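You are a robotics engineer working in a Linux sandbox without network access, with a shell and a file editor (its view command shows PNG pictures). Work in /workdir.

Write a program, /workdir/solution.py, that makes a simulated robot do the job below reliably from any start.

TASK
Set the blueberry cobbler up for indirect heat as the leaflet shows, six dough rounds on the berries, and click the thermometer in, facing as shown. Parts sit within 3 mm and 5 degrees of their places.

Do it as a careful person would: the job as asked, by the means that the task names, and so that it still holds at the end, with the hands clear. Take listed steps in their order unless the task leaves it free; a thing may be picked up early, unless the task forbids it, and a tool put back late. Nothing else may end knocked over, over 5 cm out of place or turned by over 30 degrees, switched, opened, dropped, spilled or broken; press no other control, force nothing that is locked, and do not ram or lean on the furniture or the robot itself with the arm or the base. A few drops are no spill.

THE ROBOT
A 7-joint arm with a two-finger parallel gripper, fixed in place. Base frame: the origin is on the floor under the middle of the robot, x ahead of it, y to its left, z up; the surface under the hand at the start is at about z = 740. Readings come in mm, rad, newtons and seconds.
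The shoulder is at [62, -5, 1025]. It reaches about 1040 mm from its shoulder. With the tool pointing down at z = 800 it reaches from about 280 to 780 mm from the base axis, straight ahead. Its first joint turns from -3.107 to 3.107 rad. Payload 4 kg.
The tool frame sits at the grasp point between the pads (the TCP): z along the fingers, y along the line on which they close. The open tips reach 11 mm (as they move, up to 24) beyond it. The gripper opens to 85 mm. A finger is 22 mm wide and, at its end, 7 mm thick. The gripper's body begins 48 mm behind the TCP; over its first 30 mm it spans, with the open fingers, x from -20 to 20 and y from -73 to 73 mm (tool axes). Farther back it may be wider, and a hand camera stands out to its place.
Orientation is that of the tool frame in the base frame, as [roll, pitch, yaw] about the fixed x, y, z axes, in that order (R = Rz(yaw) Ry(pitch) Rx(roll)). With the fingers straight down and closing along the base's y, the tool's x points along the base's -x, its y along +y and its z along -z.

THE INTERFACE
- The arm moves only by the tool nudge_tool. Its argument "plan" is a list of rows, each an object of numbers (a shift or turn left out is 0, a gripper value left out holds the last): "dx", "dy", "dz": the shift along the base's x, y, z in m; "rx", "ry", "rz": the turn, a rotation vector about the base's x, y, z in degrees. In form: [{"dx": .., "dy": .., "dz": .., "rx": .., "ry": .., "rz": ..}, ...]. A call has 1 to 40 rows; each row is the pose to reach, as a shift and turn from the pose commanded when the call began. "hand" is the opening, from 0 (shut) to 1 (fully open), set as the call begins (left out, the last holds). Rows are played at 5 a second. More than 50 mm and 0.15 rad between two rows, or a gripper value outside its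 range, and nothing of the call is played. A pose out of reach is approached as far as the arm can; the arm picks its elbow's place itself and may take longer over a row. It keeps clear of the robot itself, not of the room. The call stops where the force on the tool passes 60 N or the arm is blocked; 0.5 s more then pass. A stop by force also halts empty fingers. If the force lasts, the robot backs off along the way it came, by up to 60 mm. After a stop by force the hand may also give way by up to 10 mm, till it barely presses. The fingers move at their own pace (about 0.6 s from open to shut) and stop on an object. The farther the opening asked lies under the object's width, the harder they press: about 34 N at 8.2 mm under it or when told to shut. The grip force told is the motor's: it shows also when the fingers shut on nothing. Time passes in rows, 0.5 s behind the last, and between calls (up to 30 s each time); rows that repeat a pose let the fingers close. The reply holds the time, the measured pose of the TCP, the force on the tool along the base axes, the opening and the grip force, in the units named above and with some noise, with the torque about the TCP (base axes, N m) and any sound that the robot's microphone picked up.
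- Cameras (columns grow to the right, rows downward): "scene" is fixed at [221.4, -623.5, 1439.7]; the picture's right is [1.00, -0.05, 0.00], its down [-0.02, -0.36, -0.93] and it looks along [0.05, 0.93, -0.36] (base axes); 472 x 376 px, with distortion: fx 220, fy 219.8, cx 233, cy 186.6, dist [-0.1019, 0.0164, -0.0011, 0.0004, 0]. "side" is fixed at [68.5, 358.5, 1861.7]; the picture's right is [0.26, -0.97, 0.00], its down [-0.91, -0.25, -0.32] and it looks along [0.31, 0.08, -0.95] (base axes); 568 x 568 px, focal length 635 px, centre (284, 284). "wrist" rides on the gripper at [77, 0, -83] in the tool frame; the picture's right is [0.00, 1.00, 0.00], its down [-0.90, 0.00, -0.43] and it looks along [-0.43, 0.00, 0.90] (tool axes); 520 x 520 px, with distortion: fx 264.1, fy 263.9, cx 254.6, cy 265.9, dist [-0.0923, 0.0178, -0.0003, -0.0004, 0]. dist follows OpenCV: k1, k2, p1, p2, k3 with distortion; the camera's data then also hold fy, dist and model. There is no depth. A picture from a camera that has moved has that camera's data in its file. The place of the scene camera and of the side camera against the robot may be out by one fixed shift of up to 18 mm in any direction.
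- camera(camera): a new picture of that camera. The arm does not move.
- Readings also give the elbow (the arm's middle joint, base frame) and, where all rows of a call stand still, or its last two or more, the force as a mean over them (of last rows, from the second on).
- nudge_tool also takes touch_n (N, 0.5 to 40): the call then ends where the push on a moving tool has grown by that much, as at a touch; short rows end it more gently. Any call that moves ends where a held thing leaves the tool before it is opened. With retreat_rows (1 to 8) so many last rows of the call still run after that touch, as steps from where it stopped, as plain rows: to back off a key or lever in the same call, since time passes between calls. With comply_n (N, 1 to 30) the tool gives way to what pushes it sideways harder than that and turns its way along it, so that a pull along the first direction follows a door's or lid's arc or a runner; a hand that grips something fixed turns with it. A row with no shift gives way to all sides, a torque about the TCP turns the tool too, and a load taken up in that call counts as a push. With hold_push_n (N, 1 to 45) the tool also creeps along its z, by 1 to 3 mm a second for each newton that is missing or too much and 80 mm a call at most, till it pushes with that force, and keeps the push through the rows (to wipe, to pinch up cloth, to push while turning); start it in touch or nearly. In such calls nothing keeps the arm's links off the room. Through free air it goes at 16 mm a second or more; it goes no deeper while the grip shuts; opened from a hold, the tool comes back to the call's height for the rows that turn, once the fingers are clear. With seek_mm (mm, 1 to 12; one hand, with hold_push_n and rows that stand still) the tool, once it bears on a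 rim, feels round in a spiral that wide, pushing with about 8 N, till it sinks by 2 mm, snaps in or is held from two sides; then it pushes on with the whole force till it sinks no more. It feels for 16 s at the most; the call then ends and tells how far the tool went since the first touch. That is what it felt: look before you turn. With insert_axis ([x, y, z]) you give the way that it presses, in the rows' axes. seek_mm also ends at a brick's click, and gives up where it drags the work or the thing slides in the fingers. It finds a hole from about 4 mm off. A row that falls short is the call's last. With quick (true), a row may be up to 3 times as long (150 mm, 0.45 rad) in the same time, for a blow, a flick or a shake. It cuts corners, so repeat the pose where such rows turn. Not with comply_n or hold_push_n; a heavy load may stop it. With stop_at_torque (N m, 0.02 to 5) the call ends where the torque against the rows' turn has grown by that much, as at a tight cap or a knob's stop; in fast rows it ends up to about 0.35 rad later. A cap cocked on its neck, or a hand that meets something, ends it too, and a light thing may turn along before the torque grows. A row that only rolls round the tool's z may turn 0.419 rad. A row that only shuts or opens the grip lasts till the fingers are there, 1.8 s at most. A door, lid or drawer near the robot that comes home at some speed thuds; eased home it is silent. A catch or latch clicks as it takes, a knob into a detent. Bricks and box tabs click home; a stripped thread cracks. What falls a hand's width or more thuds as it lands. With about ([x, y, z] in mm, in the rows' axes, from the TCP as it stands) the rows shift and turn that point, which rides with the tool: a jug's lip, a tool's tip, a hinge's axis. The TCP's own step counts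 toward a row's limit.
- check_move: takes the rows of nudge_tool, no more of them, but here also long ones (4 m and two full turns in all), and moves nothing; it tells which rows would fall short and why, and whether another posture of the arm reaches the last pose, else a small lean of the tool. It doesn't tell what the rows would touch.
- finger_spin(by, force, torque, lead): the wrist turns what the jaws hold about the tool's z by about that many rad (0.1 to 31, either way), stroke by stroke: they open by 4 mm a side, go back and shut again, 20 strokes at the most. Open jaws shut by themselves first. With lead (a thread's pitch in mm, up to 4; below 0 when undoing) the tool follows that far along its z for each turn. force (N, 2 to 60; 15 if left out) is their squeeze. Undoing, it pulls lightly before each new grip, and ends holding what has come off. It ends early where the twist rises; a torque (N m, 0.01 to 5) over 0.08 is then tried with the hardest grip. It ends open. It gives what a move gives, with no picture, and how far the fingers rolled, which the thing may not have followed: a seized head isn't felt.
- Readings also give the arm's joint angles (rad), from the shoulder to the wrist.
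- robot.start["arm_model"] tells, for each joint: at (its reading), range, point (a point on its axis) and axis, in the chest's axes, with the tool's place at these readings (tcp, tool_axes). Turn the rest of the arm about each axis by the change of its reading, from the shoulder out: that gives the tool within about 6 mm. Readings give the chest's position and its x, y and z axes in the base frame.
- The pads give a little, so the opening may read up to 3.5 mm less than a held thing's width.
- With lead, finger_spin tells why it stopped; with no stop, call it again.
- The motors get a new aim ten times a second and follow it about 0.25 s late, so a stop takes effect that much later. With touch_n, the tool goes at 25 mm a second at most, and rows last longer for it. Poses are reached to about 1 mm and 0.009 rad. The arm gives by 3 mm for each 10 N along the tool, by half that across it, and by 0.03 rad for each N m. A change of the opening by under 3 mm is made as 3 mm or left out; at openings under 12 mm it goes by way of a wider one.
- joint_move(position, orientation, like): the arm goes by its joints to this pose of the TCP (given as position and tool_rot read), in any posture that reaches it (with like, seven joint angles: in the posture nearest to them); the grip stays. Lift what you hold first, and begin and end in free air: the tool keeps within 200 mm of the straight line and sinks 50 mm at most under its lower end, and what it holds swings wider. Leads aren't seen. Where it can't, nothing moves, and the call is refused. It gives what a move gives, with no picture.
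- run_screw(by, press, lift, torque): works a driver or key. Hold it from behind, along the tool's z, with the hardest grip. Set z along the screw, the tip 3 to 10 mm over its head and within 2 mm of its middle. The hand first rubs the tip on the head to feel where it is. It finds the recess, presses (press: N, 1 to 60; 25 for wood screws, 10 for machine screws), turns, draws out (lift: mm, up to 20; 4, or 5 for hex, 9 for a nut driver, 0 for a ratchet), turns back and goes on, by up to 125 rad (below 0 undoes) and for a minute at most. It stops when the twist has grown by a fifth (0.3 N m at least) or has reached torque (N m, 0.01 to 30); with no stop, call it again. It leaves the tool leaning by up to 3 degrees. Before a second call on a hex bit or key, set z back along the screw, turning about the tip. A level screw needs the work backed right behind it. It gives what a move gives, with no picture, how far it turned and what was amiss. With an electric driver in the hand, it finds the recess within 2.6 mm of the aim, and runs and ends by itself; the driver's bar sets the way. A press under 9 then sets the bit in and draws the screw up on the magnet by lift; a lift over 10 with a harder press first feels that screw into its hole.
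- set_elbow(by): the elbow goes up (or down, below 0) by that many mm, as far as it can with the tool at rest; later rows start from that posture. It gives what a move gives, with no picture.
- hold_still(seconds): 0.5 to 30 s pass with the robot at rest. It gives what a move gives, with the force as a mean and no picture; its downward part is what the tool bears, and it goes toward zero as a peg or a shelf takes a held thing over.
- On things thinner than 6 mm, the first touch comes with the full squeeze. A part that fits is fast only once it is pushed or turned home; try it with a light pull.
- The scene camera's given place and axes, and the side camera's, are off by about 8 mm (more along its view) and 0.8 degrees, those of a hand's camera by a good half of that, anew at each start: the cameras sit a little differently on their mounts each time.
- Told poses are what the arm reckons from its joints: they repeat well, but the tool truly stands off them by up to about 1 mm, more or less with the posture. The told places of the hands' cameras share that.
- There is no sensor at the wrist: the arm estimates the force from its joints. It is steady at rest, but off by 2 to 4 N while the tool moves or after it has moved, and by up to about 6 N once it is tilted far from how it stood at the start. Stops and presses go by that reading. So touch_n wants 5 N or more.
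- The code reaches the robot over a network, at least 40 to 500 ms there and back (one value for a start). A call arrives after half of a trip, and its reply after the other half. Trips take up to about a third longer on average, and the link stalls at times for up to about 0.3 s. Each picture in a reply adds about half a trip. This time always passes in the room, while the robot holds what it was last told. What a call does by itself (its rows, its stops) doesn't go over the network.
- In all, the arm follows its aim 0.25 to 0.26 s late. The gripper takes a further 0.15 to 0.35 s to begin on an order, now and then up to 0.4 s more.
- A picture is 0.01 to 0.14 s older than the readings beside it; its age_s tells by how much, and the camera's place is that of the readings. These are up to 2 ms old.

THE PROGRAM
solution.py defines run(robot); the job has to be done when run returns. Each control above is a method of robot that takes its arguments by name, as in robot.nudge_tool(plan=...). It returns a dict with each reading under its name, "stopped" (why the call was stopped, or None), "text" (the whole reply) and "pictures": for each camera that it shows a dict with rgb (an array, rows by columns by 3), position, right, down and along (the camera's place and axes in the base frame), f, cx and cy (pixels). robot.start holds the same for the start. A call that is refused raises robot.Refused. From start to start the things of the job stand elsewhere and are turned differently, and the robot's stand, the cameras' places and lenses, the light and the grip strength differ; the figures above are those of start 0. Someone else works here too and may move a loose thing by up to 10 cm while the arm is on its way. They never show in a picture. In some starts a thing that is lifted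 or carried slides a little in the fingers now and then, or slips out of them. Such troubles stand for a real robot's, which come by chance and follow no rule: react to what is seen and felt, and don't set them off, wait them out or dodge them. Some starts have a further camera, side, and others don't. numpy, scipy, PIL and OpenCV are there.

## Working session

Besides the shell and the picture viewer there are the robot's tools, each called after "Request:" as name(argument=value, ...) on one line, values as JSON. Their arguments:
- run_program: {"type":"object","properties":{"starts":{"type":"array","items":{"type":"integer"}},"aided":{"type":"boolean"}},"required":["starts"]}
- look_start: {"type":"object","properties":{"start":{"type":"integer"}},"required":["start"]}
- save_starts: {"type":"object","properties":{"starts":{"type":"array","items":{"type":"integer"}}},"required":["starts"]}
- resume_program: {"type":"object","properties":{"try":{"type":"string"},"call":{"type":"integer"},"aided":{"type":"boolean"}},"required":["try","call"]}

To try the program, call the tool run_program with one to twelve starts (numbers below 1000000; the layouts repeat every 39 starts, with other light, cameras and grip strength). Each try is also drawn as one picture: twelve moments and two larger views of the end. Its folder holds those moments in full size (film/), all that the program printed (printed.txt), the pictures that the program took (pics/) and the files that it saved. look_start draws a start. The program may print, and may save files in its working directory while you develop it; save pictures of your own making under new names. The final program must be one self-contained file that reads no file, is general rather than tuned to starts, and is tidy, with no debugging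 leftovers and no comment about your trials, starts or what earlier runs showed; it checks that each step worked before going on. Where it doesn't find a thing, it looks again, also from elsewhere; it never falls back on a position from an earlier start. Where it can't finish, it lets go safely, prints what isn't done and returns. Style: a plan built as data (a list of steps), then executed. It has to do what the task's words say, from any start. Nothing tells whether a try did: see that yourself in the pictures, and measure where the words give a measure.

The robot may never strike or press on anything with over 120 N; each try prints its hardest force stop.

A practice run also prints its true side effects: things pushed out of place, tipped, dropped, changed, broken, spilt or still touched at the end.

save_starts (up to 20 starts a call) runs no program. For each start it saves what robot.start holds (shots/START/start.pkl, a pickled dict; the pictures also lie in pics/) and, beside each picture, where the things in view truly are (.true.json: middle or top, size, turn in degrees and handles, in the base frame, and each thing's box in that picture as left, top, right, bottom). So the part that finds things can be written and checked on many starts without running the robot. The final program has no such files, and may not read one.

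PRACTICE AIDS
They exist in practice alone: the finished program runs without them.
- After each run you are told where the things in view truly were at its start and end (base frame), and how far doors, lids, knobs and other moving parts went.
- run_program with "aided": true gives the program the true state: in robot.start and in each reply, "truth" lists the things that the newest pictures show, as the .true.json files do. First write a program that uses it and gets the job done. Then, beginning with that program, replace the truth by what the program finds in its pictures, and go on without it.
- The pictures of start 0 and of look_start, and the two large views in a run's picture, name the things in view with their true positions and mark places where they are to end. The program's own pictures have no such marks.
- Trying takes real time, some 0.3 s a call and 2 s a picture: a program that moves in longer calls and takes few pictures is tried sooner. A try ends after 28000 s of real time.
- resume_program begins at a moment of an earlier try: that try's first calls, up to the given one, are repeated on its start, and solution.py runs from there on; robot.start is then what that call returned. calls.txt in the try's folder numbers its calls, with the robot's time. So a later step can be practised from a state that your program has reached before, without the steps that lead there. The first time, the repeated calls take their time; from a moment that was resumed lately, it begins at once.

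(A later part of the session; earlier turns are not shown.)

```bash
cd /workdir && cat src/p1_geometry.py src/p3_room.py src/p4_arm.py src/p5_parts.py
```

```text
"""Sets the blueberry cobbler up for indirect heat, as the leaflet shows.

Lengths are in mm and angles in degrees (joint angles in rad). A pose is a 4 x 4 matrix in the base frame.
"""
import re
from collections import namedtuple
from contextlib import suppress
from functools import lru_cache, partial
from itertools import cycle, product
from operator import attrgetter, itemgetter

import cv2
import numpy as np
from scipy import fft
from scipy.optimize import least_squares
from scipy.spatial.transform import Rotation


# ---------------------------------------------------------------------------------------------------- geometry

def vec(*values):
    return np.array(values, float)


UP = vec(0, 0, 1)


def unit(v):
    return v / (np.linalg.norm(v, axis=-1, keepdims=True) + 1e-12)


def wrap(angle):
    return (angle + 180) % 360 - 180


def both_ways(angle):
    """The short and the long way round to turn by an angle."""
    return wrap(angle), wrap(angle) - 360 * np.sign(wrap(angle))


def heading(v):
    return np.degrees(np.arctan2(v[1], v[0]))


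def shift(x=0., y=0., z=0.):
    pose = np.eye(4)
    pose[:3, 3] = x, y, z
    return pose


def turn(axis, angle):
    """A turn about "x", "y", "z" or a vector."""
    axis = np.eye(3)["xyz".index(axis)] if isinstance(axis, str) else unit(axis)
    pose = np.eye(4)
    pose[:3, :3] = cv2.Rodrigues(axis * np.radians(angle))[0]
    return pose


def twist(step):
    """The pose made of a shift (three values) and a rotation vector in degrees (three more)."""
    pose = shift(*step[:3])
    pose[:3, :3] = cv2.Rodrigues(np.radians(step[3:]))[0]
    return pose


def about(point, pose):
    """The motion `pose`, carried out about `point`."""
    return shift(*point) @ pose @ shift(*-point)


def inverse(pose):
    return np.linalg.inv(pose)


def apply(pose, points):
    return np.asarray(points, float) @ pose[:3, :3].T + pose[:3, 3]


def place(pose):
    return pose[:3, 3]


def yaw(pose):
    return heading(pose[:3, 0])


def tilt(pose):
    return np.degrees(np.arccos(np.clip(pose[2, 2], -1, 1)))


def level(pose):
    return shift(*place(pose)) @ turn("z", yaw(pose))


def rotation_between(a, b):
    """The rotation vector, in degrees about the base's axes, that turns pose a to pose b."""
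    return Rotation.from_matrix(b[:3, :3] @ a[:3, :3].T).as_rotvec(degrees=True)


def gap(a, b):
    """Distance and angle between two poses."""
    return np.linalg.norm(place(a) - place(b)), np.linalg.norm(rotation_between(a, b))


def blend(a, b, share):
    pose = twist(np.r_[0, 0, 0, rotation_between(a, b) * share]) @ a
    pose[:3, 3] = place(a) + (place(b) - place(a)) * share
    return pose


# ---------------------------------------------------------------------------------------------------- the robot

SHOULDER = vec(60, 0, 1024.8)
UPPER_ARM, FOREARM, WRIST_TO_TCP = 420.8, 314.3, 309.5
FULL_OPENING = 85.
CAMERA_TILT = 25.5
CAMERA = shift(77, 0, -83) @ turn("y", -CAMERA_TILT) @ turn("z", 90)


def bearing(point):
    return heading(point - SHOULDER)


def joints_for(tool):
    """The joint angles for a tool pose, with the elbow straight up."""
    w = place(tool) - WRIST_TO_TCP * tool[:3, 2] - SHOULDER
    q1 = np.arctan2(w[1], w[0])
    q4 = np.arccos(np.clip((w @ w - UPPER_ARM ** 2 - FOREARM ** 2) / (2 * UPPER_ARM * FOREARM), -1, 1))
    q2 = np.arctan2(np.hypot(w[0], w[1]), w[2]) - np.arctan2(FOREARM * np.sin(q4), UPPER_ARM + FOREARM * np.cos(q4))
    m = (turn("z", np.degrees(q1)) @ turn("y", np.degrees(q2 + q4))).T @ tool @ turn("z", 180)
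    return vec(q1, q2, 0, q4, -np.arctan2(m[1, 2], m[0, 2]), np.arccos(np.clip(m[2, 2], -1, 1)),
               -np.arctan2(m[2, 1], -m[2, 0]))


def tool_at(joints):
    q = np.degrees(joints)
    return (shift(*SHOULDER) @ turn("z", q[0]) @ turn("y", q[1]) @ shift(z=UPPER_ARM) @ turn("z", -q[2])
            @ turn("y", q[3]) @ shift(z=FOREARM) @ turn("z", -q[4]) @ turn("y", q[5]) @ turn("z", 180 - q[6])
            @ shift(z=WRIST_TO_TCP))


def ease(tool):
    """How far, in rad, the arm stays from the ends of its comfortable range at this pose. Below 0: out of reach."""
    q = joints_for(tool)
    return min(q[3] - .4, 2.45 - q[3], 2.0 - abs(q[4]), q[5] - .2, 1.98 - q[5], 2.8 - abs(q[6]))


def hand(towards, lean=0.):
    """The tool pointing down with its camera on the side `towards`, the fingers leaning that way by `lean`."""
    return turn("z", towards) @ turn("y", -lean) @ turn("x", 180)


def fingertip(opening):
    """How far the fingertips reach beyond the TCP."""
    return 10.3 + 57.15 * (np.sqrt(1 - ((opening / 2 - 5) / 57.15) ** 2) - .755)


def finger_sections(opening):
    """Cross-sections of a finger and its linkage: z, half the width in x, inner y and outer y."""
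    y, z = opening / 2, fingertip(opening)
    return np.array([(z, 11, y, y + 7), (z - 3.6, 11, y, y + 7), (z - 10, 11, y, y + 13.5), (z - 32, 11, y, y + 14),
                     (z - 38, 14, y, y + 17), (z - 56, 14, y - 4, y + 31), (-62, 20, 0, y / 2 + 52), (-78, 20, 0, 45)])


# ---------------------------------------------------------------------------------------------------- room to move

# A box with round upright corners; with a `wall`, only a ring of that thickness.
Solid = namedtuple("Solid", "pose half corner wall")


def slab(a, b, bottom, top, corner=0., wall=0., at=(0, 0)):
    return Solid(shift(*at, (bottom + top) / 2), vec(a, b, (top - bottom) / 2), corner, wall)


def posed(pose, solids):
    return [solid._replace(pose=pose @ solid.pose) for solid in solids]


def box_distance(excess):
    return np.linalg.norm(np.maximum(excess, 0), axis=-1) + np.minimum(excess.max(-1), 0)


def distance(solid, points):
    """How far the points lie outside a solid; inside it, below 0."""
    excess = abs((points - place(solid.pose)) @ solid.pose[:3, :3]) - solid.half
    sideways = box_distance(excess[..., :2] + solid.corner) - solid.corner
    if solid.wall:
        sideways = abs(sideways + solid.wall / 2) - solid.wall / 2
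    return box_distance(np.stack([sideways, excess[..., 2]], -1))


def clearances(points, solids, horizon=60.):
    """The least distance of the points from each of the solids, as far as the horizon."""
    points = points.reshape(-1, 3)
    gaps = []
    for solid in solids:
        reach = abs(solid.pose[:3, :3]) @ solid.half + horizon
        near = points[(abs(points - place(solid.pose)) < reach).all(1)]
        gaps.append(min(distance(solid, near).min(), horizon) if len(near) else horizon)
    return np.array(gaps)


def surface(solids, spacing):
    """Points all over the outside of the solids."""
    clouds = []
    for solid in solids:
        ticks = [np.linspace(-half, half, int(np.ceil(2 * half / spacing)) + 1) for half in solid.half]
        points = np.stack(np.meshgrid(*ticks), -1).reshape(-1, 3)
        points = points[(abs(points) > solid.half - 1e-6).any(1)]
        inner = np.clip(points[:, :2], solid.corner - solid.half[:2], solid.half[:2] - solid.corner)
        beyond = points[:, :2] - inner
        points[:, :2] = inner + unit(beyond) * np.minimum(np.linalg.norm(beyond, axis=1, keepdims=True), solid.corner)
        clouds.append(apply(solid.pose, points))
    return np.vstack(clouds)


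HAND_BODY = surface([slab(46, 46, -350, -78, 46), slab(21, 17, -115, -77, at=(82, 0)),
                     slab(20, 20, -130, -85, at=(-37, 0)), slab(40, 46, -180, -125, 15, at=(40, 0))], 24)


@lru_cache
def hand_points(opening):
    """Points all over the hand, in the tool's frame."""
    sections = finger_sections(opening)
    sections = np.vstack([sections, (sections[1:] + sections[:-1]) / 2])
    return np.vstack([HAND_BODY, [(x * half, side * y, z) for z, half, *ys in sections for y in np.linspace(*ys, 3)
                                  for x in (-1, -.5, 0, .5, 1) for side in (-1, 1)]])


def swept(poses, points):
    return np.array([apply(pose, points) for pose in poses])


def backed(tool, by):
    """The tool drawn back as nearly upwards as it can go without the pads moving across their faces."""
    closing = tool[:3, 1]
    return shift(*by * unit(UP - closing[2] * closing)) @ tool


def risk(tool, opening, solids):
    """How awkward and tight it is to work at this pose: infinite where it is out of reach or the hand won't fit."""
    slack = min(ease(tool), ease(backed(tool, 60)))
    if slack < -.2:
        return np.inf
    gaps = clearances(apply(tool, hand_points(opening)), solids, 25.)
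    if gaps.min() < 0:
        return np.inf
    return np.exp(-gaps / 3).sum() + .3 * np.exp(-slack / .1) + .02 * abs(joints_for(tool)[6])


# ---------------------------------------------------------------------------------------------------- the arm

class Trouble(Exception):
    """Something didn't go as planned. The step may be tried again."""


ROW_KEYS = "dx", "dy", "dz", "rx", "ry", "rz"
ROWS_A_SECOND, MOST_ROWS, TURN_SPEED = 5, 40, 38.


class Arm:
    def __init__(self, robot):
        self.robot = robot
        self.mount = None
        self.clicked = False
        self.read(robot.start)

    def read(self, reply):
        self.reply = reply
        self.pose = shift(*reply["position"])
        self.pose[:3, :3] = Rotation.from_euler("xyz", reply["tool_rot"]).as_matrix()
        self.joints = vec(*reply["joint angles"])
        self.opening = reply["opening"]
        self.clicked |= bool(re.search(r"^heard.*(snap|click)", reply["text"], re.MULTILINE))

    def shoot(self):
        reply = self.robot.camera(camera="wrist")
        shot = Shot(reply["pictures"]["wrist"], self.opening, self.mount)
        dev_shot(self, reply, shot)  #dev
        return shot

    def nudge(self, poses, **options):
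        """Plays the poses as rows and tells whether they ran to their end."""
        rows = [np.r_[(place(pose) - place(self.pose)) / 1000, rotation_between(self.pose, pose)] for pose in poses]
        self.read(self.robot.nudge_tool(plan=[dict(zip(ROW_KEYS, map(float, row))) for row in rows], **options))
        dev_nudge(self, poses, options)  #dev
        return not self.reply["stopped"] and "out of reach" not in self.reply["text"]

    def follow(self, poses, speed=200., **options):
        """Goes through the poses, starting and stopping gently, and tells whether it got to the last."""
        poses = [self.pose, *poses]
        legs = [gap(a, b) for a, b in zip(poses, poses[1:])]
        clock = np.cumsum([0] + [max(length / speed, angle / TURN_SPEED, 1e-3) for length, angle in legs])
        needed = 1.5 * ROWS_A_SECOND * clock[-1]
        calls = int(np.ceil(needed / (MOST_ROWS - 1)))
        beats = np.linspace(0, 1, int(np.ceil(needed / calls)) + 1)[1:]
        for call in range(calls):
            times = (call + beats ** 2 * (3 - 2 * beats)) / calls * clock[-1]
            marks = np.minimum(np.interp(times, clock, range(len(poses))), len(legs) - 1e-9)
            rows = [blend(poses[int(mark)], poses[int(mark) + 1], mark % 1) for mark in marks]
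            if not self.nudge(rows + rows[-1:], **options):
                return False
        return True

    def go(self, *poses, speed=200., **options):
        if not self.follow(poses, speed, **options):
            raise Trouble(f"the arm stopped short ({self.reply['stopped'] or 'out of reach'})")

    def swing(self, goal):
        """Goes by the joints to the posture with the elbow straight up."""
        joints = joints_for(goal)
        angles = Rotation.from_matrix(goal[:3, :3]).as_euler("xyz")
        try:
            self.read(self.robot.joint_move(position=place(goal).tolist(), orientation=angles.tolist(),
                                            like=joints.tolist()))
        except self.robot.Refused:
            log("joint_move refused", place(goal), joints)  #dev
            self.go(*[tool_at(q) for q in np.linspace(self.joints, joints, 30)[1:]])
        if gap(self.pose, goal)[0] > 15:
            raise Trouble("the arm didn't get where it was sent")

    def set_opening(self, opening):
        """The fingers may halt at a first touch. From too near their aim, they only get there by way of a wider one."""
        for _ in range(4):
            if self.nudge([self.pose] * 3, hand=opening / FULL_OPENING):
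                break
            if .8 < self.opening - opening < 3.5:
                self.nudge([self.pose] * 3, hand=(self.opening + 4) / FULL_OPENING)


# ---------------------------------------------------------------------------------------------------- parts and grips

# `tool` is the tool's pose in the part's frame. The fingers come in at the opening `enter`, are told to go to `shut`,
# then read within `reads`, and let go at `leave`.
Grip = namedtuple("Grip", "tool enter shut reads leave cost")
LEANS = (0, 12, -12, 24, 35, 45)
UPRIGHT = turn("y", 90)


def pads(orientation, spot, width, ahead=0.):
    """The tool with its fingertips, `width` apart, at `spot`, and then moved `ahead` along their ends."""
    return shift(*spot) @ orientation @ shift(x=ahead, z=-fingertip(width))


def sine(angle):
    return np.sin(np.radians(angle))


SHIELD_GRIPS = [
    Grip(pads(hand(along + back, lean), (*wall, 5 + abs(sine(lean)) * (11 - 12 * abs(sine(lean)))), 3, 12 * sine(lean)),
         25, 0, (1.5, 7), 25, cost + abs(lean) / 150)
    for wall, along, cost in (((0, -78.5), 0, 0), ((113.5, 0), 90, .3)) for back in (0, 180) for lean in LEANS]
TRIVET_GRIPS = [Grip(pads(hand(90, lean), (x, 0, 22), 48), 55, 30, (44, 51), 55, abs(lean) / 100 + abs(x) / 30)
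                for x in (0, 22, -22, 44, -44, 66, -66) for lean in LEANS]
DISH_GRIPS = [
    Grip(pads(turn("x", 13) @ hand(towards, lean), (0, -60.3, 32.6 + 11 * abs(sine(lean))), 4),
         25, 0, (2, 12), 25, abs(lean) / 40)
    for towards in (0, 180) for lean in (0, 10, -10, 20)]
ROUND_GRIPS = [Grip(pads(hand(0, lean), (0, 0, 2), 42, 8 * sine(lean)),
                    enter, 41.5, (33, 46), 46.5, cost + abs(lean) / 100)
               for enter, cost in ((58, 0), (50, .3)) for lean in LEANS]
STEEP_GRIPS = [Grip(pads(hand(0, lean), (0, 0, 0), 42) @ shift(z=past),
                    enter, 41.5, (33, 46), 50, cost + shallow + min(lean, 75) / 100)
               for enter, cost in ((58, 0), (50, .3)) for past, shallow in ((6, 0), (0, .5)) for lean in range(25, 195, 13)]
EDGE_GRIPS = [Grip(pads(turn("y", -90) @ hand(towards), (past, 0, 0), 19), enter, 18, (12, 23), 30, cost + shallow)
              for enter, cost in ((36, 1.5), (29, 1.8)) for past, shallow in ((4, 0), (-6, .4)) for towards in (90, -90)]
RIM_GRIPS = [Grip(pads(hand(towards, lean), (0, 0, max(-3.5, 11 * abs(sine(lean)) - 10)), 46, 7 * sine(lean)),
                  enter, 30, (42, 49), 58, cost + abs(lean) / 100 + abs(sine(towards)) / 4)
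             for enter, cost in ((60, 0), (53, .3)) for towards in (0, 25, -25, 180, 155, -155, 45, -45, 135, -135)
             for lean in (*LEANS, 55, 65)]
COLLAR_GRIPS = [Grip(pads(hand(towards, lean), (37, 0, -3.5), 16, min(lean / 4, 6)),
                     enter, 0, (12, 18), 28, cost + lean / 100)
                for enter, cost in ((28, 1), (21, 1.4)) for towards in (0, 180) for lean in (0, 12, 24, 35)]
STANDING_GRIPS = [Grip(pads(hand(0, lean), (7, 0, 2.5), 46), opening, 30, (42, 49), opening, cost + narrow)
                  for lean, cost in ((50, 0), (42, .2), (56, .2)) for opening, narrow in ((60, 0), (53, .2))]
FACE_GRIPS = [Grip(inverse(UPRIGHT) @ pads(hand(towards, lean), (0, 0, 7), 14), 34, 0, (11, 18), 34, abs(lean) / 60)
              for towards in (90, -90) for lean in (0, 12, -12, 24, 35)]

# How a held part may slip: from one of the `guesses` on, with a `freedom` as in `fit`. A
# slip is made up for once a shift or turn passes its `notice`; those without one vanish as the part is set down.
Slipping = namedtuple("Slipping", "shape guesses freedom notice")
NEVER = np.inf
WALL_SLIPS = [shift(x=-6), shift(x=6), shift(z=6), *[turn("y", angle) for angle in range(-40, 41, 4) if angle]]
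SAGS = [turn("x", angle) for angle in (-18, -12, -6, 6, 12, 18)]
DIAL_SLIPS = [*[shift(**{axis: by}) for axis in "xz" for by in (-5, 5)],
              *[turn("y", pitch) @ turn("z", spin) for pitch in range(-30, 31, 10) for spin in range(-21, 22, 7)]]
SHIELD_SLIPPING = Slipping(SHIELD, WALL_SLIPS, vec(3, .5, 3, 5, 5, .5), vec(2.7, NEVER, 4.5, NEVER, 3, NEVER))
TRIVET_SLIPPING = SHIELD_SLIPPING._replace(shape=HELD_TRIVET)
DISH_SLIPPING = SHIELD_SLIPPING._replace(shape=DISH, guesses=WALL_SLIPS + SAGS)
DIAL_SLIPPING = Slipping(HELD_THERMOMETER, DIAL_SLIPS, vec(2, .5, 2, 1, 3, 3), vec(2.7, NEVER, 2.7, NEVER, 3.5, 2.5))

# `afar` is the shape to search for and `sure` the support that counts as seen. `levels` are the heights over the
# table at which the part may lie flat; the last is the one in the stack.
Part = namedtuple("Part", "shape afar sure levels solids grips slipping", defaults=((), None))

GRATE_PART = Part(GRATE, GRATE, .5, (0,), [
    slab(146, 96, 0, GRATE_TOP), slab(10.5, 10.5, 0, SOCKET_TOP, 10.5, at=SOCKET_PLACE[:2]),
    *[slab(14, 14, 0, 26, at=(x - 14, y)) for x in (-110, 110) for y in (-75, 75)]])
SHIELD_PART = Part(SHIELD, SHIELD, .7, (0, 17.4), [slab(115, 80, 0, 3, 10), slab(115, 80, 0, 20, 10, 3)],
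                   SHIELD_GRIPS, SHIELD_SLIPPING)
TRIVET_PART = Part(TRIVET, TRIVET, .7, (0, 21.2), [slab(109.5, 74.5, 0, 30)], TRIVET_GRIPS, TRIVET_SLIPPING)
DISH_PART = Part(DISH, DISH, .48, (0, 51.2), [
    slab(88, 59, 0, 34, 20), slab(94, 65.5, 0, 50.5, 24, 5.7), *[slab(15, 28, 42, 50, at=(x, 0)) for x in (-112, 112)]],
    DISH_GRIPS, DISH_SLIPPING)
ROUND_PART = Part(ROUND, ROUND_FROM_AFAR, .5, (10, 18, 27.4, 38, 115.2, 95.2), [slab(22, 22, -10, 10, 22)], ROUND_GRIPS)
THERMOMETER_PART = Part(THERMOMETER, DIAL, .62, (7.7, 15.7, 25.1), [
    slab(23, 23, -7.5, 7.5, 23), slab(16, 4, -4, 4, at=(39, 0)), slab(3, 8, -7.5, 7.5, at=(37, 0))],
    RIM_GRIPS + COLLAR_GRIPS, DIAL_SLIPPING)
BOARD_PART = Part(BOARD, BOARD, .45, (0,), [slab(115, 65, 0, 8)])
BLOCK_PART = Part(BLOCK, BLOCK, .85, (0,), [slab(30, 30, 0, 22)])
LEAFLET_PART = Part(LEAFLET, LEAFLET_FOOT, .7, (2,), [
    Solid(turn("x", 63) @ shift(0, 149, -20), vec(214, 152, 22), 0, 0), slab(214, 60, 0, 140, at=(0, 135))])


class Thing:
    """A part on the table. `home` is where it was found, `spot` its place on the grate once its turn has come.
    `droop` is how far its edge may sink unseen while it is carried."""

    def __init__(self, part, pose=None):
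        self.part, self.pose, self.home, self.spot = part, pose, None, None
        self.fallen = False
        self.name = part.shape.name
        self.small = min(part.shape.size[:2]) < 30
        self.droop = 0 if self.small else 20

    def solids(self):
        return posed(self.pose, self.part.solids)

    def top(self):
        return apply(self.pose, (0, 0, self.part.shape.size[2]))

    def footprint(self):
        return self.pose, self.part.afar.size

    def steep(self):
        """Whether the thing leans so far that it has to be laid flat before it can be put in its place."""
        return tilt(self.pose) > (STEEP if self.small else 6)

    def spins(self):
        """The turns that leave the thing looking the same."""
        return [turn("z", angle) for angle in np.arange(0, 360, self.part.shape.symmetry or 7.5)]

    def turned_like(self, other):
        """Of the poses that leave the thing looking the same, the one nearest to the other pose."""
        return min((self.pose @ spin for spin in self.spins()), key=lambda pose: gap(pose, other)[1])
```

```bash
cd /workdir && cat src/p6_looking.py src/p8_plan.py src/p2z_calib.py; cat build.py
```

```text
# ---------------------------------------------------------------------------------------------------- looking about

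TABLE_HEIGHT = 740.
# What to look for, in this order: how many, the support that counts, and whether the job needs them by then. The dial
# and a round are of one size, so those that show beyond doubt come first.
WANTED = [(LEAFLET_PART, 1, None, False), (SHIELD_PART, 1, None, True), (DISH_PART, 1, None, True),
          (TRIVET_PART, 1, None, True), (THERMOMETER_PART, 1, .87, False), (ROUND_PART, 6, .68, False),
          (THERMOMETER_PART, 1, None, True), (ROUND_PART, 6, None, True), (BLOCK_PART, 1, None, False),
          (BOARD_PART, 1, None, False)]
# Views of the grate, as spin and slant; spots to look at, along the grate and away from the robot.
GRATE_VIEWS = (-100, 0), (-50, 25), (0, 0), (45, -20), (95, 0)
FIRST_SPOTS = (300, -10), (0, -150), (-280, -110)
ALL_SPOTS = (-360, 40), (-330, -200), (0, -220), (330, -200), (360, 110), (0, 0)


class OutOfView(Trouble):
    pass


def raised(tool, lift):
    inward = unit((SHOULDER - place(tool)) * (1, 1, 0))
    return max((shift(*lift * (UP + k * inward)) @ tool for k in (0, .5, 1)), key=lambda pose: min(ease(pose), 0))


class Bench:
    """What is known of the table, and the moves of the empty hand that find it out."""

    def __init__(self, robot):
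        self.arm = Arm(robot)
        self.table = TABLE_HEIGHT
        self.things, self.walls = [], []
        self.grate, self.area = None, np.zeros((0, 2))
        self.askews = cycle((0, 20, -20))

    def all_of(self, part):
        return [thing for thing in self.things if thing.part is part]

    def solids(self, but=None):
        fixed = [slab(2000, 2000, self.table - 50, self.table), slab(60, 60, 0, SHOULDER[2] + 70, 60, at=SHOULDER[:2])]
        return fixed + self.walls + [solid for thing in self.things if thing is not but for solid in thing.solids()]

    def front(self):
        """The grate's pose, turned so that y points away from the robot."""
        away = self.grate.pose[:3, 1] @ (place(self.grate.pose) - SHOULDER) > 0
        return self.grate.pose @ turn("z", 0 if away else 180)

    def room(self, tools):
        return clearances(swept(tools, hand_points(round(self.arm.opening))), self.solids()).min()

    def travel(self, goal):
        start = self.arm.pose
        needed = min(30, self.room([start]) - 3, self.room([goal]) - 3)
        length, angle = gap(start, goal)
        if length < 130 and angle < 20 and self.room([blend(start, goal, k / 8) for k in range(8)]) > needed:
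            return self.arm.go(goal)
        for lift in (0, 60, 130, 200):
            first, last = raised(start, lift), raised(goal, lift)
            joints = joints_for(first) if lift else self.arm.joints
            if self.room([tool_at(q) for q in np.linspace(joints, joints_for(last), 24)]) > needed:
                break
        if lift:
            self.arm.go(first)
        self.arm.swing(last)
        if lift:
            self.arm.go(goal)

    def view(self, target, height, spin=0., slant=0., aside=0.):
        """A shot of the target, from as nearly straight above as the arm and the room allow."""
        azimuth = bearing(target)
        sideways = turn("z", azimuth)[:3, 1]
        outwards = 0, 6, -6, 12, -12, 18, -18, 24, -24, 30, 36, 42
        for higher, outward, more in product((0, 35, 70, 120), outwards, (0, 35, -35)):
            tool = turn(sideways, -outward) @ hand(azimuth + spin + more, 10 + slant)
            sight = (tool @ turn("y", -10))[:3, 2]
            tool[:3, 3] = target - (height + higher) * sight + aside * sideways - apply(tool, place(CAMERA))
            if ease(tool) > .03 and self.room([tool]) > 25:
                self.travel(tool)
                return self.arm.shoot()
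        raise OutOfView("there is no way to look there")

    def views(self, spots, height):
        shots = []
        for target in apply(self.front(), [(*spot, 0) for spot in spots]):
            with suppress(OutOfView):
                shots.append(self.view(target, height))
        return shots

    def sight(self, thing, shots, guess):
        """Fits a thing from a guess; one that seems to lie flat on something is fitted as lying flat."""
        shape = thing.part.shape
        in_shield = shape is TRIVET and guess[2, 3] > self.table + 10
        if in_shield:
            loose = best_fit(shape, shots, [guess @ shift(x, y) for x, y in product((0, -7, 7), repeat=2)], LOOSE)
        elif shape is THERMOMETER:
            loose = fit_thermometer(shots, guess)
        elif shape is LEAFLET:
            return fit(shape, shots, guess, vec(30, 30, 3, 1, 1, 10), 10.)
        elif shape is ROUND:
            loose = fit_round(shots, guess, [AS_IT_IS, UPSIDE_DOWN] if thing.fallen else [AS_IT_IS])
            unmoved = thing.pose is not None and gap(loose.pose, thing.pose)[0] < 6
            if not (unmoved or any(is_dough(shot, loose.pose) for shot in shots)):
                loose = loose._replace(support=.68 * loose.support)
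        else:
            loose = fit(shape, shots, guess, LOOSE)
        drop = min(self.table + vec(*thing.part.levels) - loose.pose[2, 3], key=abs)
        pose, side = loose.pose, UPSIDE_DOWN if tilt(loose.pose) > 90 else AS_IT_IS
        if abs(drop) < 4 and tilt(pose @ side) < (9 if thing.small else 3):
            lying = shift(z=drop) @ level(pose) @ side @ turn("y", -1 if shape is THERMOMETER else 0)
            if in_shield:
                flat = fit(TRIVET_FRAME, shots, lying, FLAT, 4.5)
            else:
                flat = fit(shape, shots, lying, FLAT if shape.symmetry else FLAT * NO_SPIN, 3.)
            if flat.support > loose.support - .1:
                pose = flat.pose
        if shape is ROUND and thing.fallen:
            pose = true_side_up(shots, pose, thing.pose)
        return loose._replace(pose=pose)

    def seek(self, thing, shots, centre, radius, sure=None):
        """The poses within `radius` of `centre` at which the shots seem to show a thing, the likeliest first. A thing
        that was seen before and now doesn't show well as lying flat may have fallen."""
        part, foot, close = thing.part, vec(*centre[:2], self.table), radius < 200
        apart, most_doubt = (19, 4) if close or thing.pose is None else (30, 10)
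        others = [other for other in self.things if other is not thing and other.part is not BOARD_PART
                  and (thing.small or not other.small)]

        def vacant(pose):
            return not any(other.small and gap(other.pose, pose)[0] < apart for other in others)

        def sighted(guesses, least, handicap=0.):
            found = [self.sight(thing, best_pair(shots, part.afar, guess), guess) for guess in filter(vacant, guesses)]
            dev_seek(thing, found)  #dev
            return [(support - handicap, pose) for pose, support, doubt in found
                    if support > least and doubt < most_doubt and vacant(pose)]

        guesses = [] if thing.pose is None else [thing.pose]
        for height in part.levels[:1] if thing.pose is None else part.levels:
            taken = [other.footprint() for other in others if abs(other.pose[2, 3] - self.table - height) < 12]
            guesses += search(part.afar, shots, shift(*foot + height * UP), radius, 7 if thing.fallen else 3, taken)
        if part is THERMOMETER_PART:
            guesses += [face @ shift(z=-7) for shot in shots for face in plain_discs(shot, 21.3, self.table + 19)
                        if np.linalg.norm((place(face) - centre)[:2]) < radius]
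        sightings = sighted(guesses, sure or part.sure)
        if thing.pose is not None and all(thing.fallen and support < .8 for support, _ in sightings):
            if part is ROUND_PART:
                heights = range(22, 123, 10) if close else [22]
                sightings += sighted(tumbled_rounds(shots, foot, radius, heights), .68, .05)
            elif close and not thing.small:
                sightings += sighted(tumbled(part.shape, shots, foot, radius), part.sure + .05, .05)
        poses = []
        for _, pose in sorted(sightings, key=itemgetter(0), reverse=True):
            if all(gap(pose, better)[0] > 60 for better in poses):
                poses.append(pose)
        return poses

    def whereabouts(self, thing):
        """Poses to look for a thing at: where it was, and then where it seems to be from higher up and from all over."""
        yield thing.pose
        for spots in [apply(inverse(self.front()), place(thing.pose))[:2]], ALL_SPOTS:
            yield from self.seek(thing, self.views(spots, 340), place(self.grate.pose), 600)[:4]

    def look_closely(self, thing, guess):
        """Measures a thing from close above a guess, and returns the shots if it is there."""
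        for _ in range(3):
            stereo = thing.small or tilt(guess) > 6
            shots = [self.view(Thing(thing.part, guess).top(), 190 if thing.small else 250, aside=aside)
                     for aside in ((-60, 60) if stereo else (0,))]
            poses = self.seek(thing, shots, place(guess), 110)
            if not poses:
                break
            thing.pose = poses[0]
            self.fence_off()
            if gap(thing.pose, guess)[0] < 30 and (stereo or tilt(thing.pose) < 6):
                return shots
            guess = thing.pose
        return None

    def locate(self, thing):
        """Finds a thing, measures it from close above, and returns those shots."""
        for guess in self.whereabouts(thing):
            with suppress(OutOfView):
                shots = self.look_closely(thing, guess)
                if shots:
                    return shots
        raise Trouble(f"the {thing.name} isn't to be found")

    def find_grate(self):
        """Looks out over the table in one direction after another, and returns the shots."""
        start = bearing(place(self.arm.pose))
        foot = vec(*SHOULDER[:2], self.table)
        shots = []
        for azimuth in sorted(range(-75, 76, 30), key=lambda azimuth: abs(azimuth - .65 * start)):
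            ahead, tool = turn("z", azimuth)[:3, 0], hand(azimuth, 25)
            tool[:3, 3] = foot + 480 * ahead + 500 * UP - apply(tool, place(CAMERA))
            self.travel(tool)
            shot = self.arm.shoot()
            shots.append(shot)
            best = best_fit(GRATE, [shot], search(GRATE, [shot], shift(*foot + 620 * ahead), 350, 3), vec(30, 30, 10, 1, 1, 15))
            log("far view", azimuth, best.support)  #dev
            if best.support > .8 and shot.shows(shot.project(apply(best.pose, GRATE.edges[0].points))).mean() > .8:
                self.grate = Thing(GRATE_PART, level(best.pose))
                self.things = [self.grate]
                return shots
        raise Trouble("the grate isn't to be found")

    def survey(self):
        """Finds the grate, how the camera sits on the hand, and all the other things."""
        self.arm.mount, self.things, self.walls = None, [], []
        askew = next(self.askews)
        shots = self.find_grate()
        close = [self.view(self.grate.top(), 315, spin + askew, slant) for spin, slant in GRATE_VIEWS]
        shots += close + self.views(FIRST_SPOTS, 420)
        self.arm.mount = find_mount(shots)
        for shot in shots:
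            shot.seat(self.arm.mount)
        grate = fit_grate(GRATE, close, vec(*place(self.grate.pose)[:2], TABLE_HEIGHT), 60, LEVEL)
        if grate.support < GRATE_PART.sure + .15:
            raise Trouble("the grate doesn't show clearly")
        ends = [level(grate.pose) @ spin for spin in self.grate.spins()]
        sockets = [fit(SOCKET, close, end @ shift(*SOCKET_PLACE), vec(1, 1, .1, .01, .01, .01), 3.).support for end in ends]
        log("grate", place(grate.pose), yaw(grate.pose), grate.support, sockets, len(shots))  #dev
        if max(sockets) < min(sockets) + .25:
            raise Trouble("the grate's socket doesn't show clearly")
        self.grate.pose = ends[np.argmax(sockets)]
        self.table = self.grate.pose[2, 3]
        self.find_parts(shots)
        self.fence_off()

    def find_parts(self, shots):
        """Finds the things round the grate. Where a needed one doesn't show, it looks from more places."""
        further = [ALL_SPOTS]
        for part, count, sure, needed in WANTED:
            region = (apply(self.front(), (0, 170, 0)), 200) if part is LEAFLET_PART else (place(self.grate.pose), 600)
            while len(self.all_of(part)) < count:
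                thing = Thing(part)
                poses = self.seek(thing, shots, *region, sure)
                if poses:
                    thing.pose = thing.home = poses[0]
                    self.things.append(thing)
                    dev_truth("found", thing)  #dev
                elif not needed:
                    break
                elif further:
                    shots = shots + self.views(further.pop(), 320)
                else:
                    raise Trouble(f"a {thing.name} isn't to be found")

    def fence_off(self):
        """The table is known to reach wherever things have lain; what stands beyond that to the sides isn't known."""
        points = np.vstack([self.area, *[surface(thing.solids(), 30)[:, :2] for thing in self.things]])
        self.area = cv2.convexHull(points.astype(np.float32))[:, 0]
        along = (self.area - place(self.grate.pose)[:2]) @ self.grate.pose[:2, 0]
        ends = along.min() - 270, along.max() + 270
        self.walls = posed(self.grate.pose, [slab(200, 600, 0, 330, at=(x, 0)) for x in ends])


# ---------------------------------------------------------------------------------------------------- the plan

Step = namedtuple("Step", "aim action arguments", defaults=((),))
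PLAN = [
    Step("finding the grate and the parts", Job.survey),
    Step("freeing the parts to be lifted", Job.clear_parts),
    Step("the heat shield on the grate", Job.stack, (SHIELD_PART,)),
    Step("the trivet in the shield", Job.stack, (TRIVET_PART,)),
    Step("the dish on the trivet", Job.stack, (DISH_PART,)),
    *[Step(f"the {row} {column} dough round", Job.stack, (ROUND_PART, (x, y)))
      for row, y in (("front", -28), ("back", 28)) for column, x in (("middle", 0), ("left", -56), ("right", 56))],
    Step("a look over the six rounds", Job.look_over),
    Step("the thermometer clicked in, facing the front", Job.click_in),
    Step("the last look over the cobbler", Job.look_over),
]
ATTEMPTS = 8


def carry_out(job, step):
    for _ in range(ATTEMPTS):
        try:
            step.action(job, *step.arguments)
            return True
        except (Trouble, job.arm.robot.Refused) as trouble:
            print(f"Trouble with {step.aim}: {trouble}.")
            job.let_go()
    return False


def run(robot):
    job = Job(robot)
    plan = dev_start(job, PLAN)  #dev
    for number, step in enumerate(PLAN):
        if step not in plan: continue  #dev
        dev_step(job, step)  #dev
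        if not carry_out(job, step):
            print("Not done: " + "; ".join(step.aim for step in PLAN[number:]) + ".")
            return
    dev_step(job, None)  #dev
    print("Done.")


# ---------------------------------------------------------------------------------------------------- the camera's mount

def common_features(shots):
    """Features seen in two shots: the numbers of the shots and the lines of sight in each."""
    sift, matcher, features, pairs = cv2.SIFT_create(900, contrastThreshold=.02, enable_precise_upscale=True), cv2.BFMatcher(), {}, []
    for i, shot in enumerate(shots):
        keys, looks = sift.detectAndCompute(shot.rgb.mean(-1).astype(np.uint8), shot.free)
        if len(keys) < 10:
            continue
        rays = shot.rays(np.array([key.pt for key in keys]))
        for j, (other_rays, other_looks) in features.items():
            pairs += [(i, j, rays[m.queryIdx], other_rays[m.trainIdx])
                      for m, second in matcher.knnMatch(looks, other_looks, 2) if m.distance < .7 * second.distance]
        features[i] = rays, looks
    return [np.array(column) for column in zip(*pairs)]


def find_mount(shots):
    """How the camera sits on the hand, from what several shots have in common."""
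    first, second, rays_a, rays_b = common_features(shots)
    told = np.array([shot.told for shot in shots])

    def crossings(poses, use):
        """By how many pixels each pair of lines of sight misses, how far off the nearer end is, and at what angle."""
        i, j = first[use], second[use]
        a, b = np.einsum("nij,nj->ni", poses[i, :3, :3], rays_a[use]), np.einsum("nij,nj->ni", poses[j, :3, :3], rays_b[use])
        base, normal = poses[j, :3, 3] - poses[i, :3, 3], np.cross(a, b)
        sine = np.linalg.norm(normal, axis=1) + 1e-9
        far_a, far_b = ((np.cross(base, ray) * normal).sum(1) / sine ** 2 for ray in (b, a))
        return (base * normal).sum(1) / sine / (np.hypot(far_a, far_b) + 1e-9) * shots[0].focal[0], np.minimum(far_a, far_b), sine

    miss, far, sine = crossings(told, slice(None))
    use = np.flatnonzero((abs(miss) < 20) & (far > 100) & (far < 900) & (sine > .1))
    step = np.zeros(6)
    for scale in (5, 2, 1):
        step = least_squares(lambda s: crossings(told @ twist(s), use)[0], step, loss="cauchy", f_scale=scale).x
    use = use[abs(crossings(told @ twist(step), use)[0]) < 1.2]
    use = use[::len(use) // 2500 + 1]

    def errors(x):
        """Each told pose may itself be slightly off: x holds the mount and then six values a shot."""
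        slips = np.array([twist(slip * vec(.5, .5, .5, .05, .05, .05)) for slip in x[6:].reshape(-1, 6)])
        return np.r_[np.tanh(2 * crossings(told @ slips @ twist(x[:6]), use)[0]), x[6:], x[:6] / vec(8, 8, 8, 1, 1, 1)]
    return twist(least_squares(errors, np.r_[step, np.zeros(6 * len(shots))], max_nfev=15).x[:6])
"""build.py [final] | [resume RUN AIM-PART]"""
import glob, sys, pickle
src = ''.join(open(f).read() for f in sorted(glob.glob('/workdir/src/p*.py')))
if 'final' in sys.argv:
    src = ''.join(l for l in src.splitlines(True) if not l.rstrip().endswith('#dev'))
else:
    src += open('/workdir/dev/hooks.py').read()
    if 'resume' in sys.argv:
        f = open(f'/workdir/runs/{sys.argv[2]}/states.pkl', 'rb')
        while True:
            s = pickle.load(f)
            if sys.argv[3] in s['aim']: break
        src += 'RESUME = %r\n' % pickle.dumps(s)
        calls = [l.split() for l in open(f'/workdir/runs/{sys.argv[2]}/calls.txt')]
        print(s['aim'], s['t'], [c for c in calls if abs(float(c[1]) - s['t']) < 1])
if 'drops' in sys.argv: src += 'DROPS = %s\n' % sys.argv[sys.argv.index('drops') + 1]
if 'exp' in sys.argv: src += open(sys.argv[sys.argv.index('exp') + 1]).read()
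compile(src, 'solution.py', 'exec')
open('/workdir/solution.py', 'w').write(src)
```

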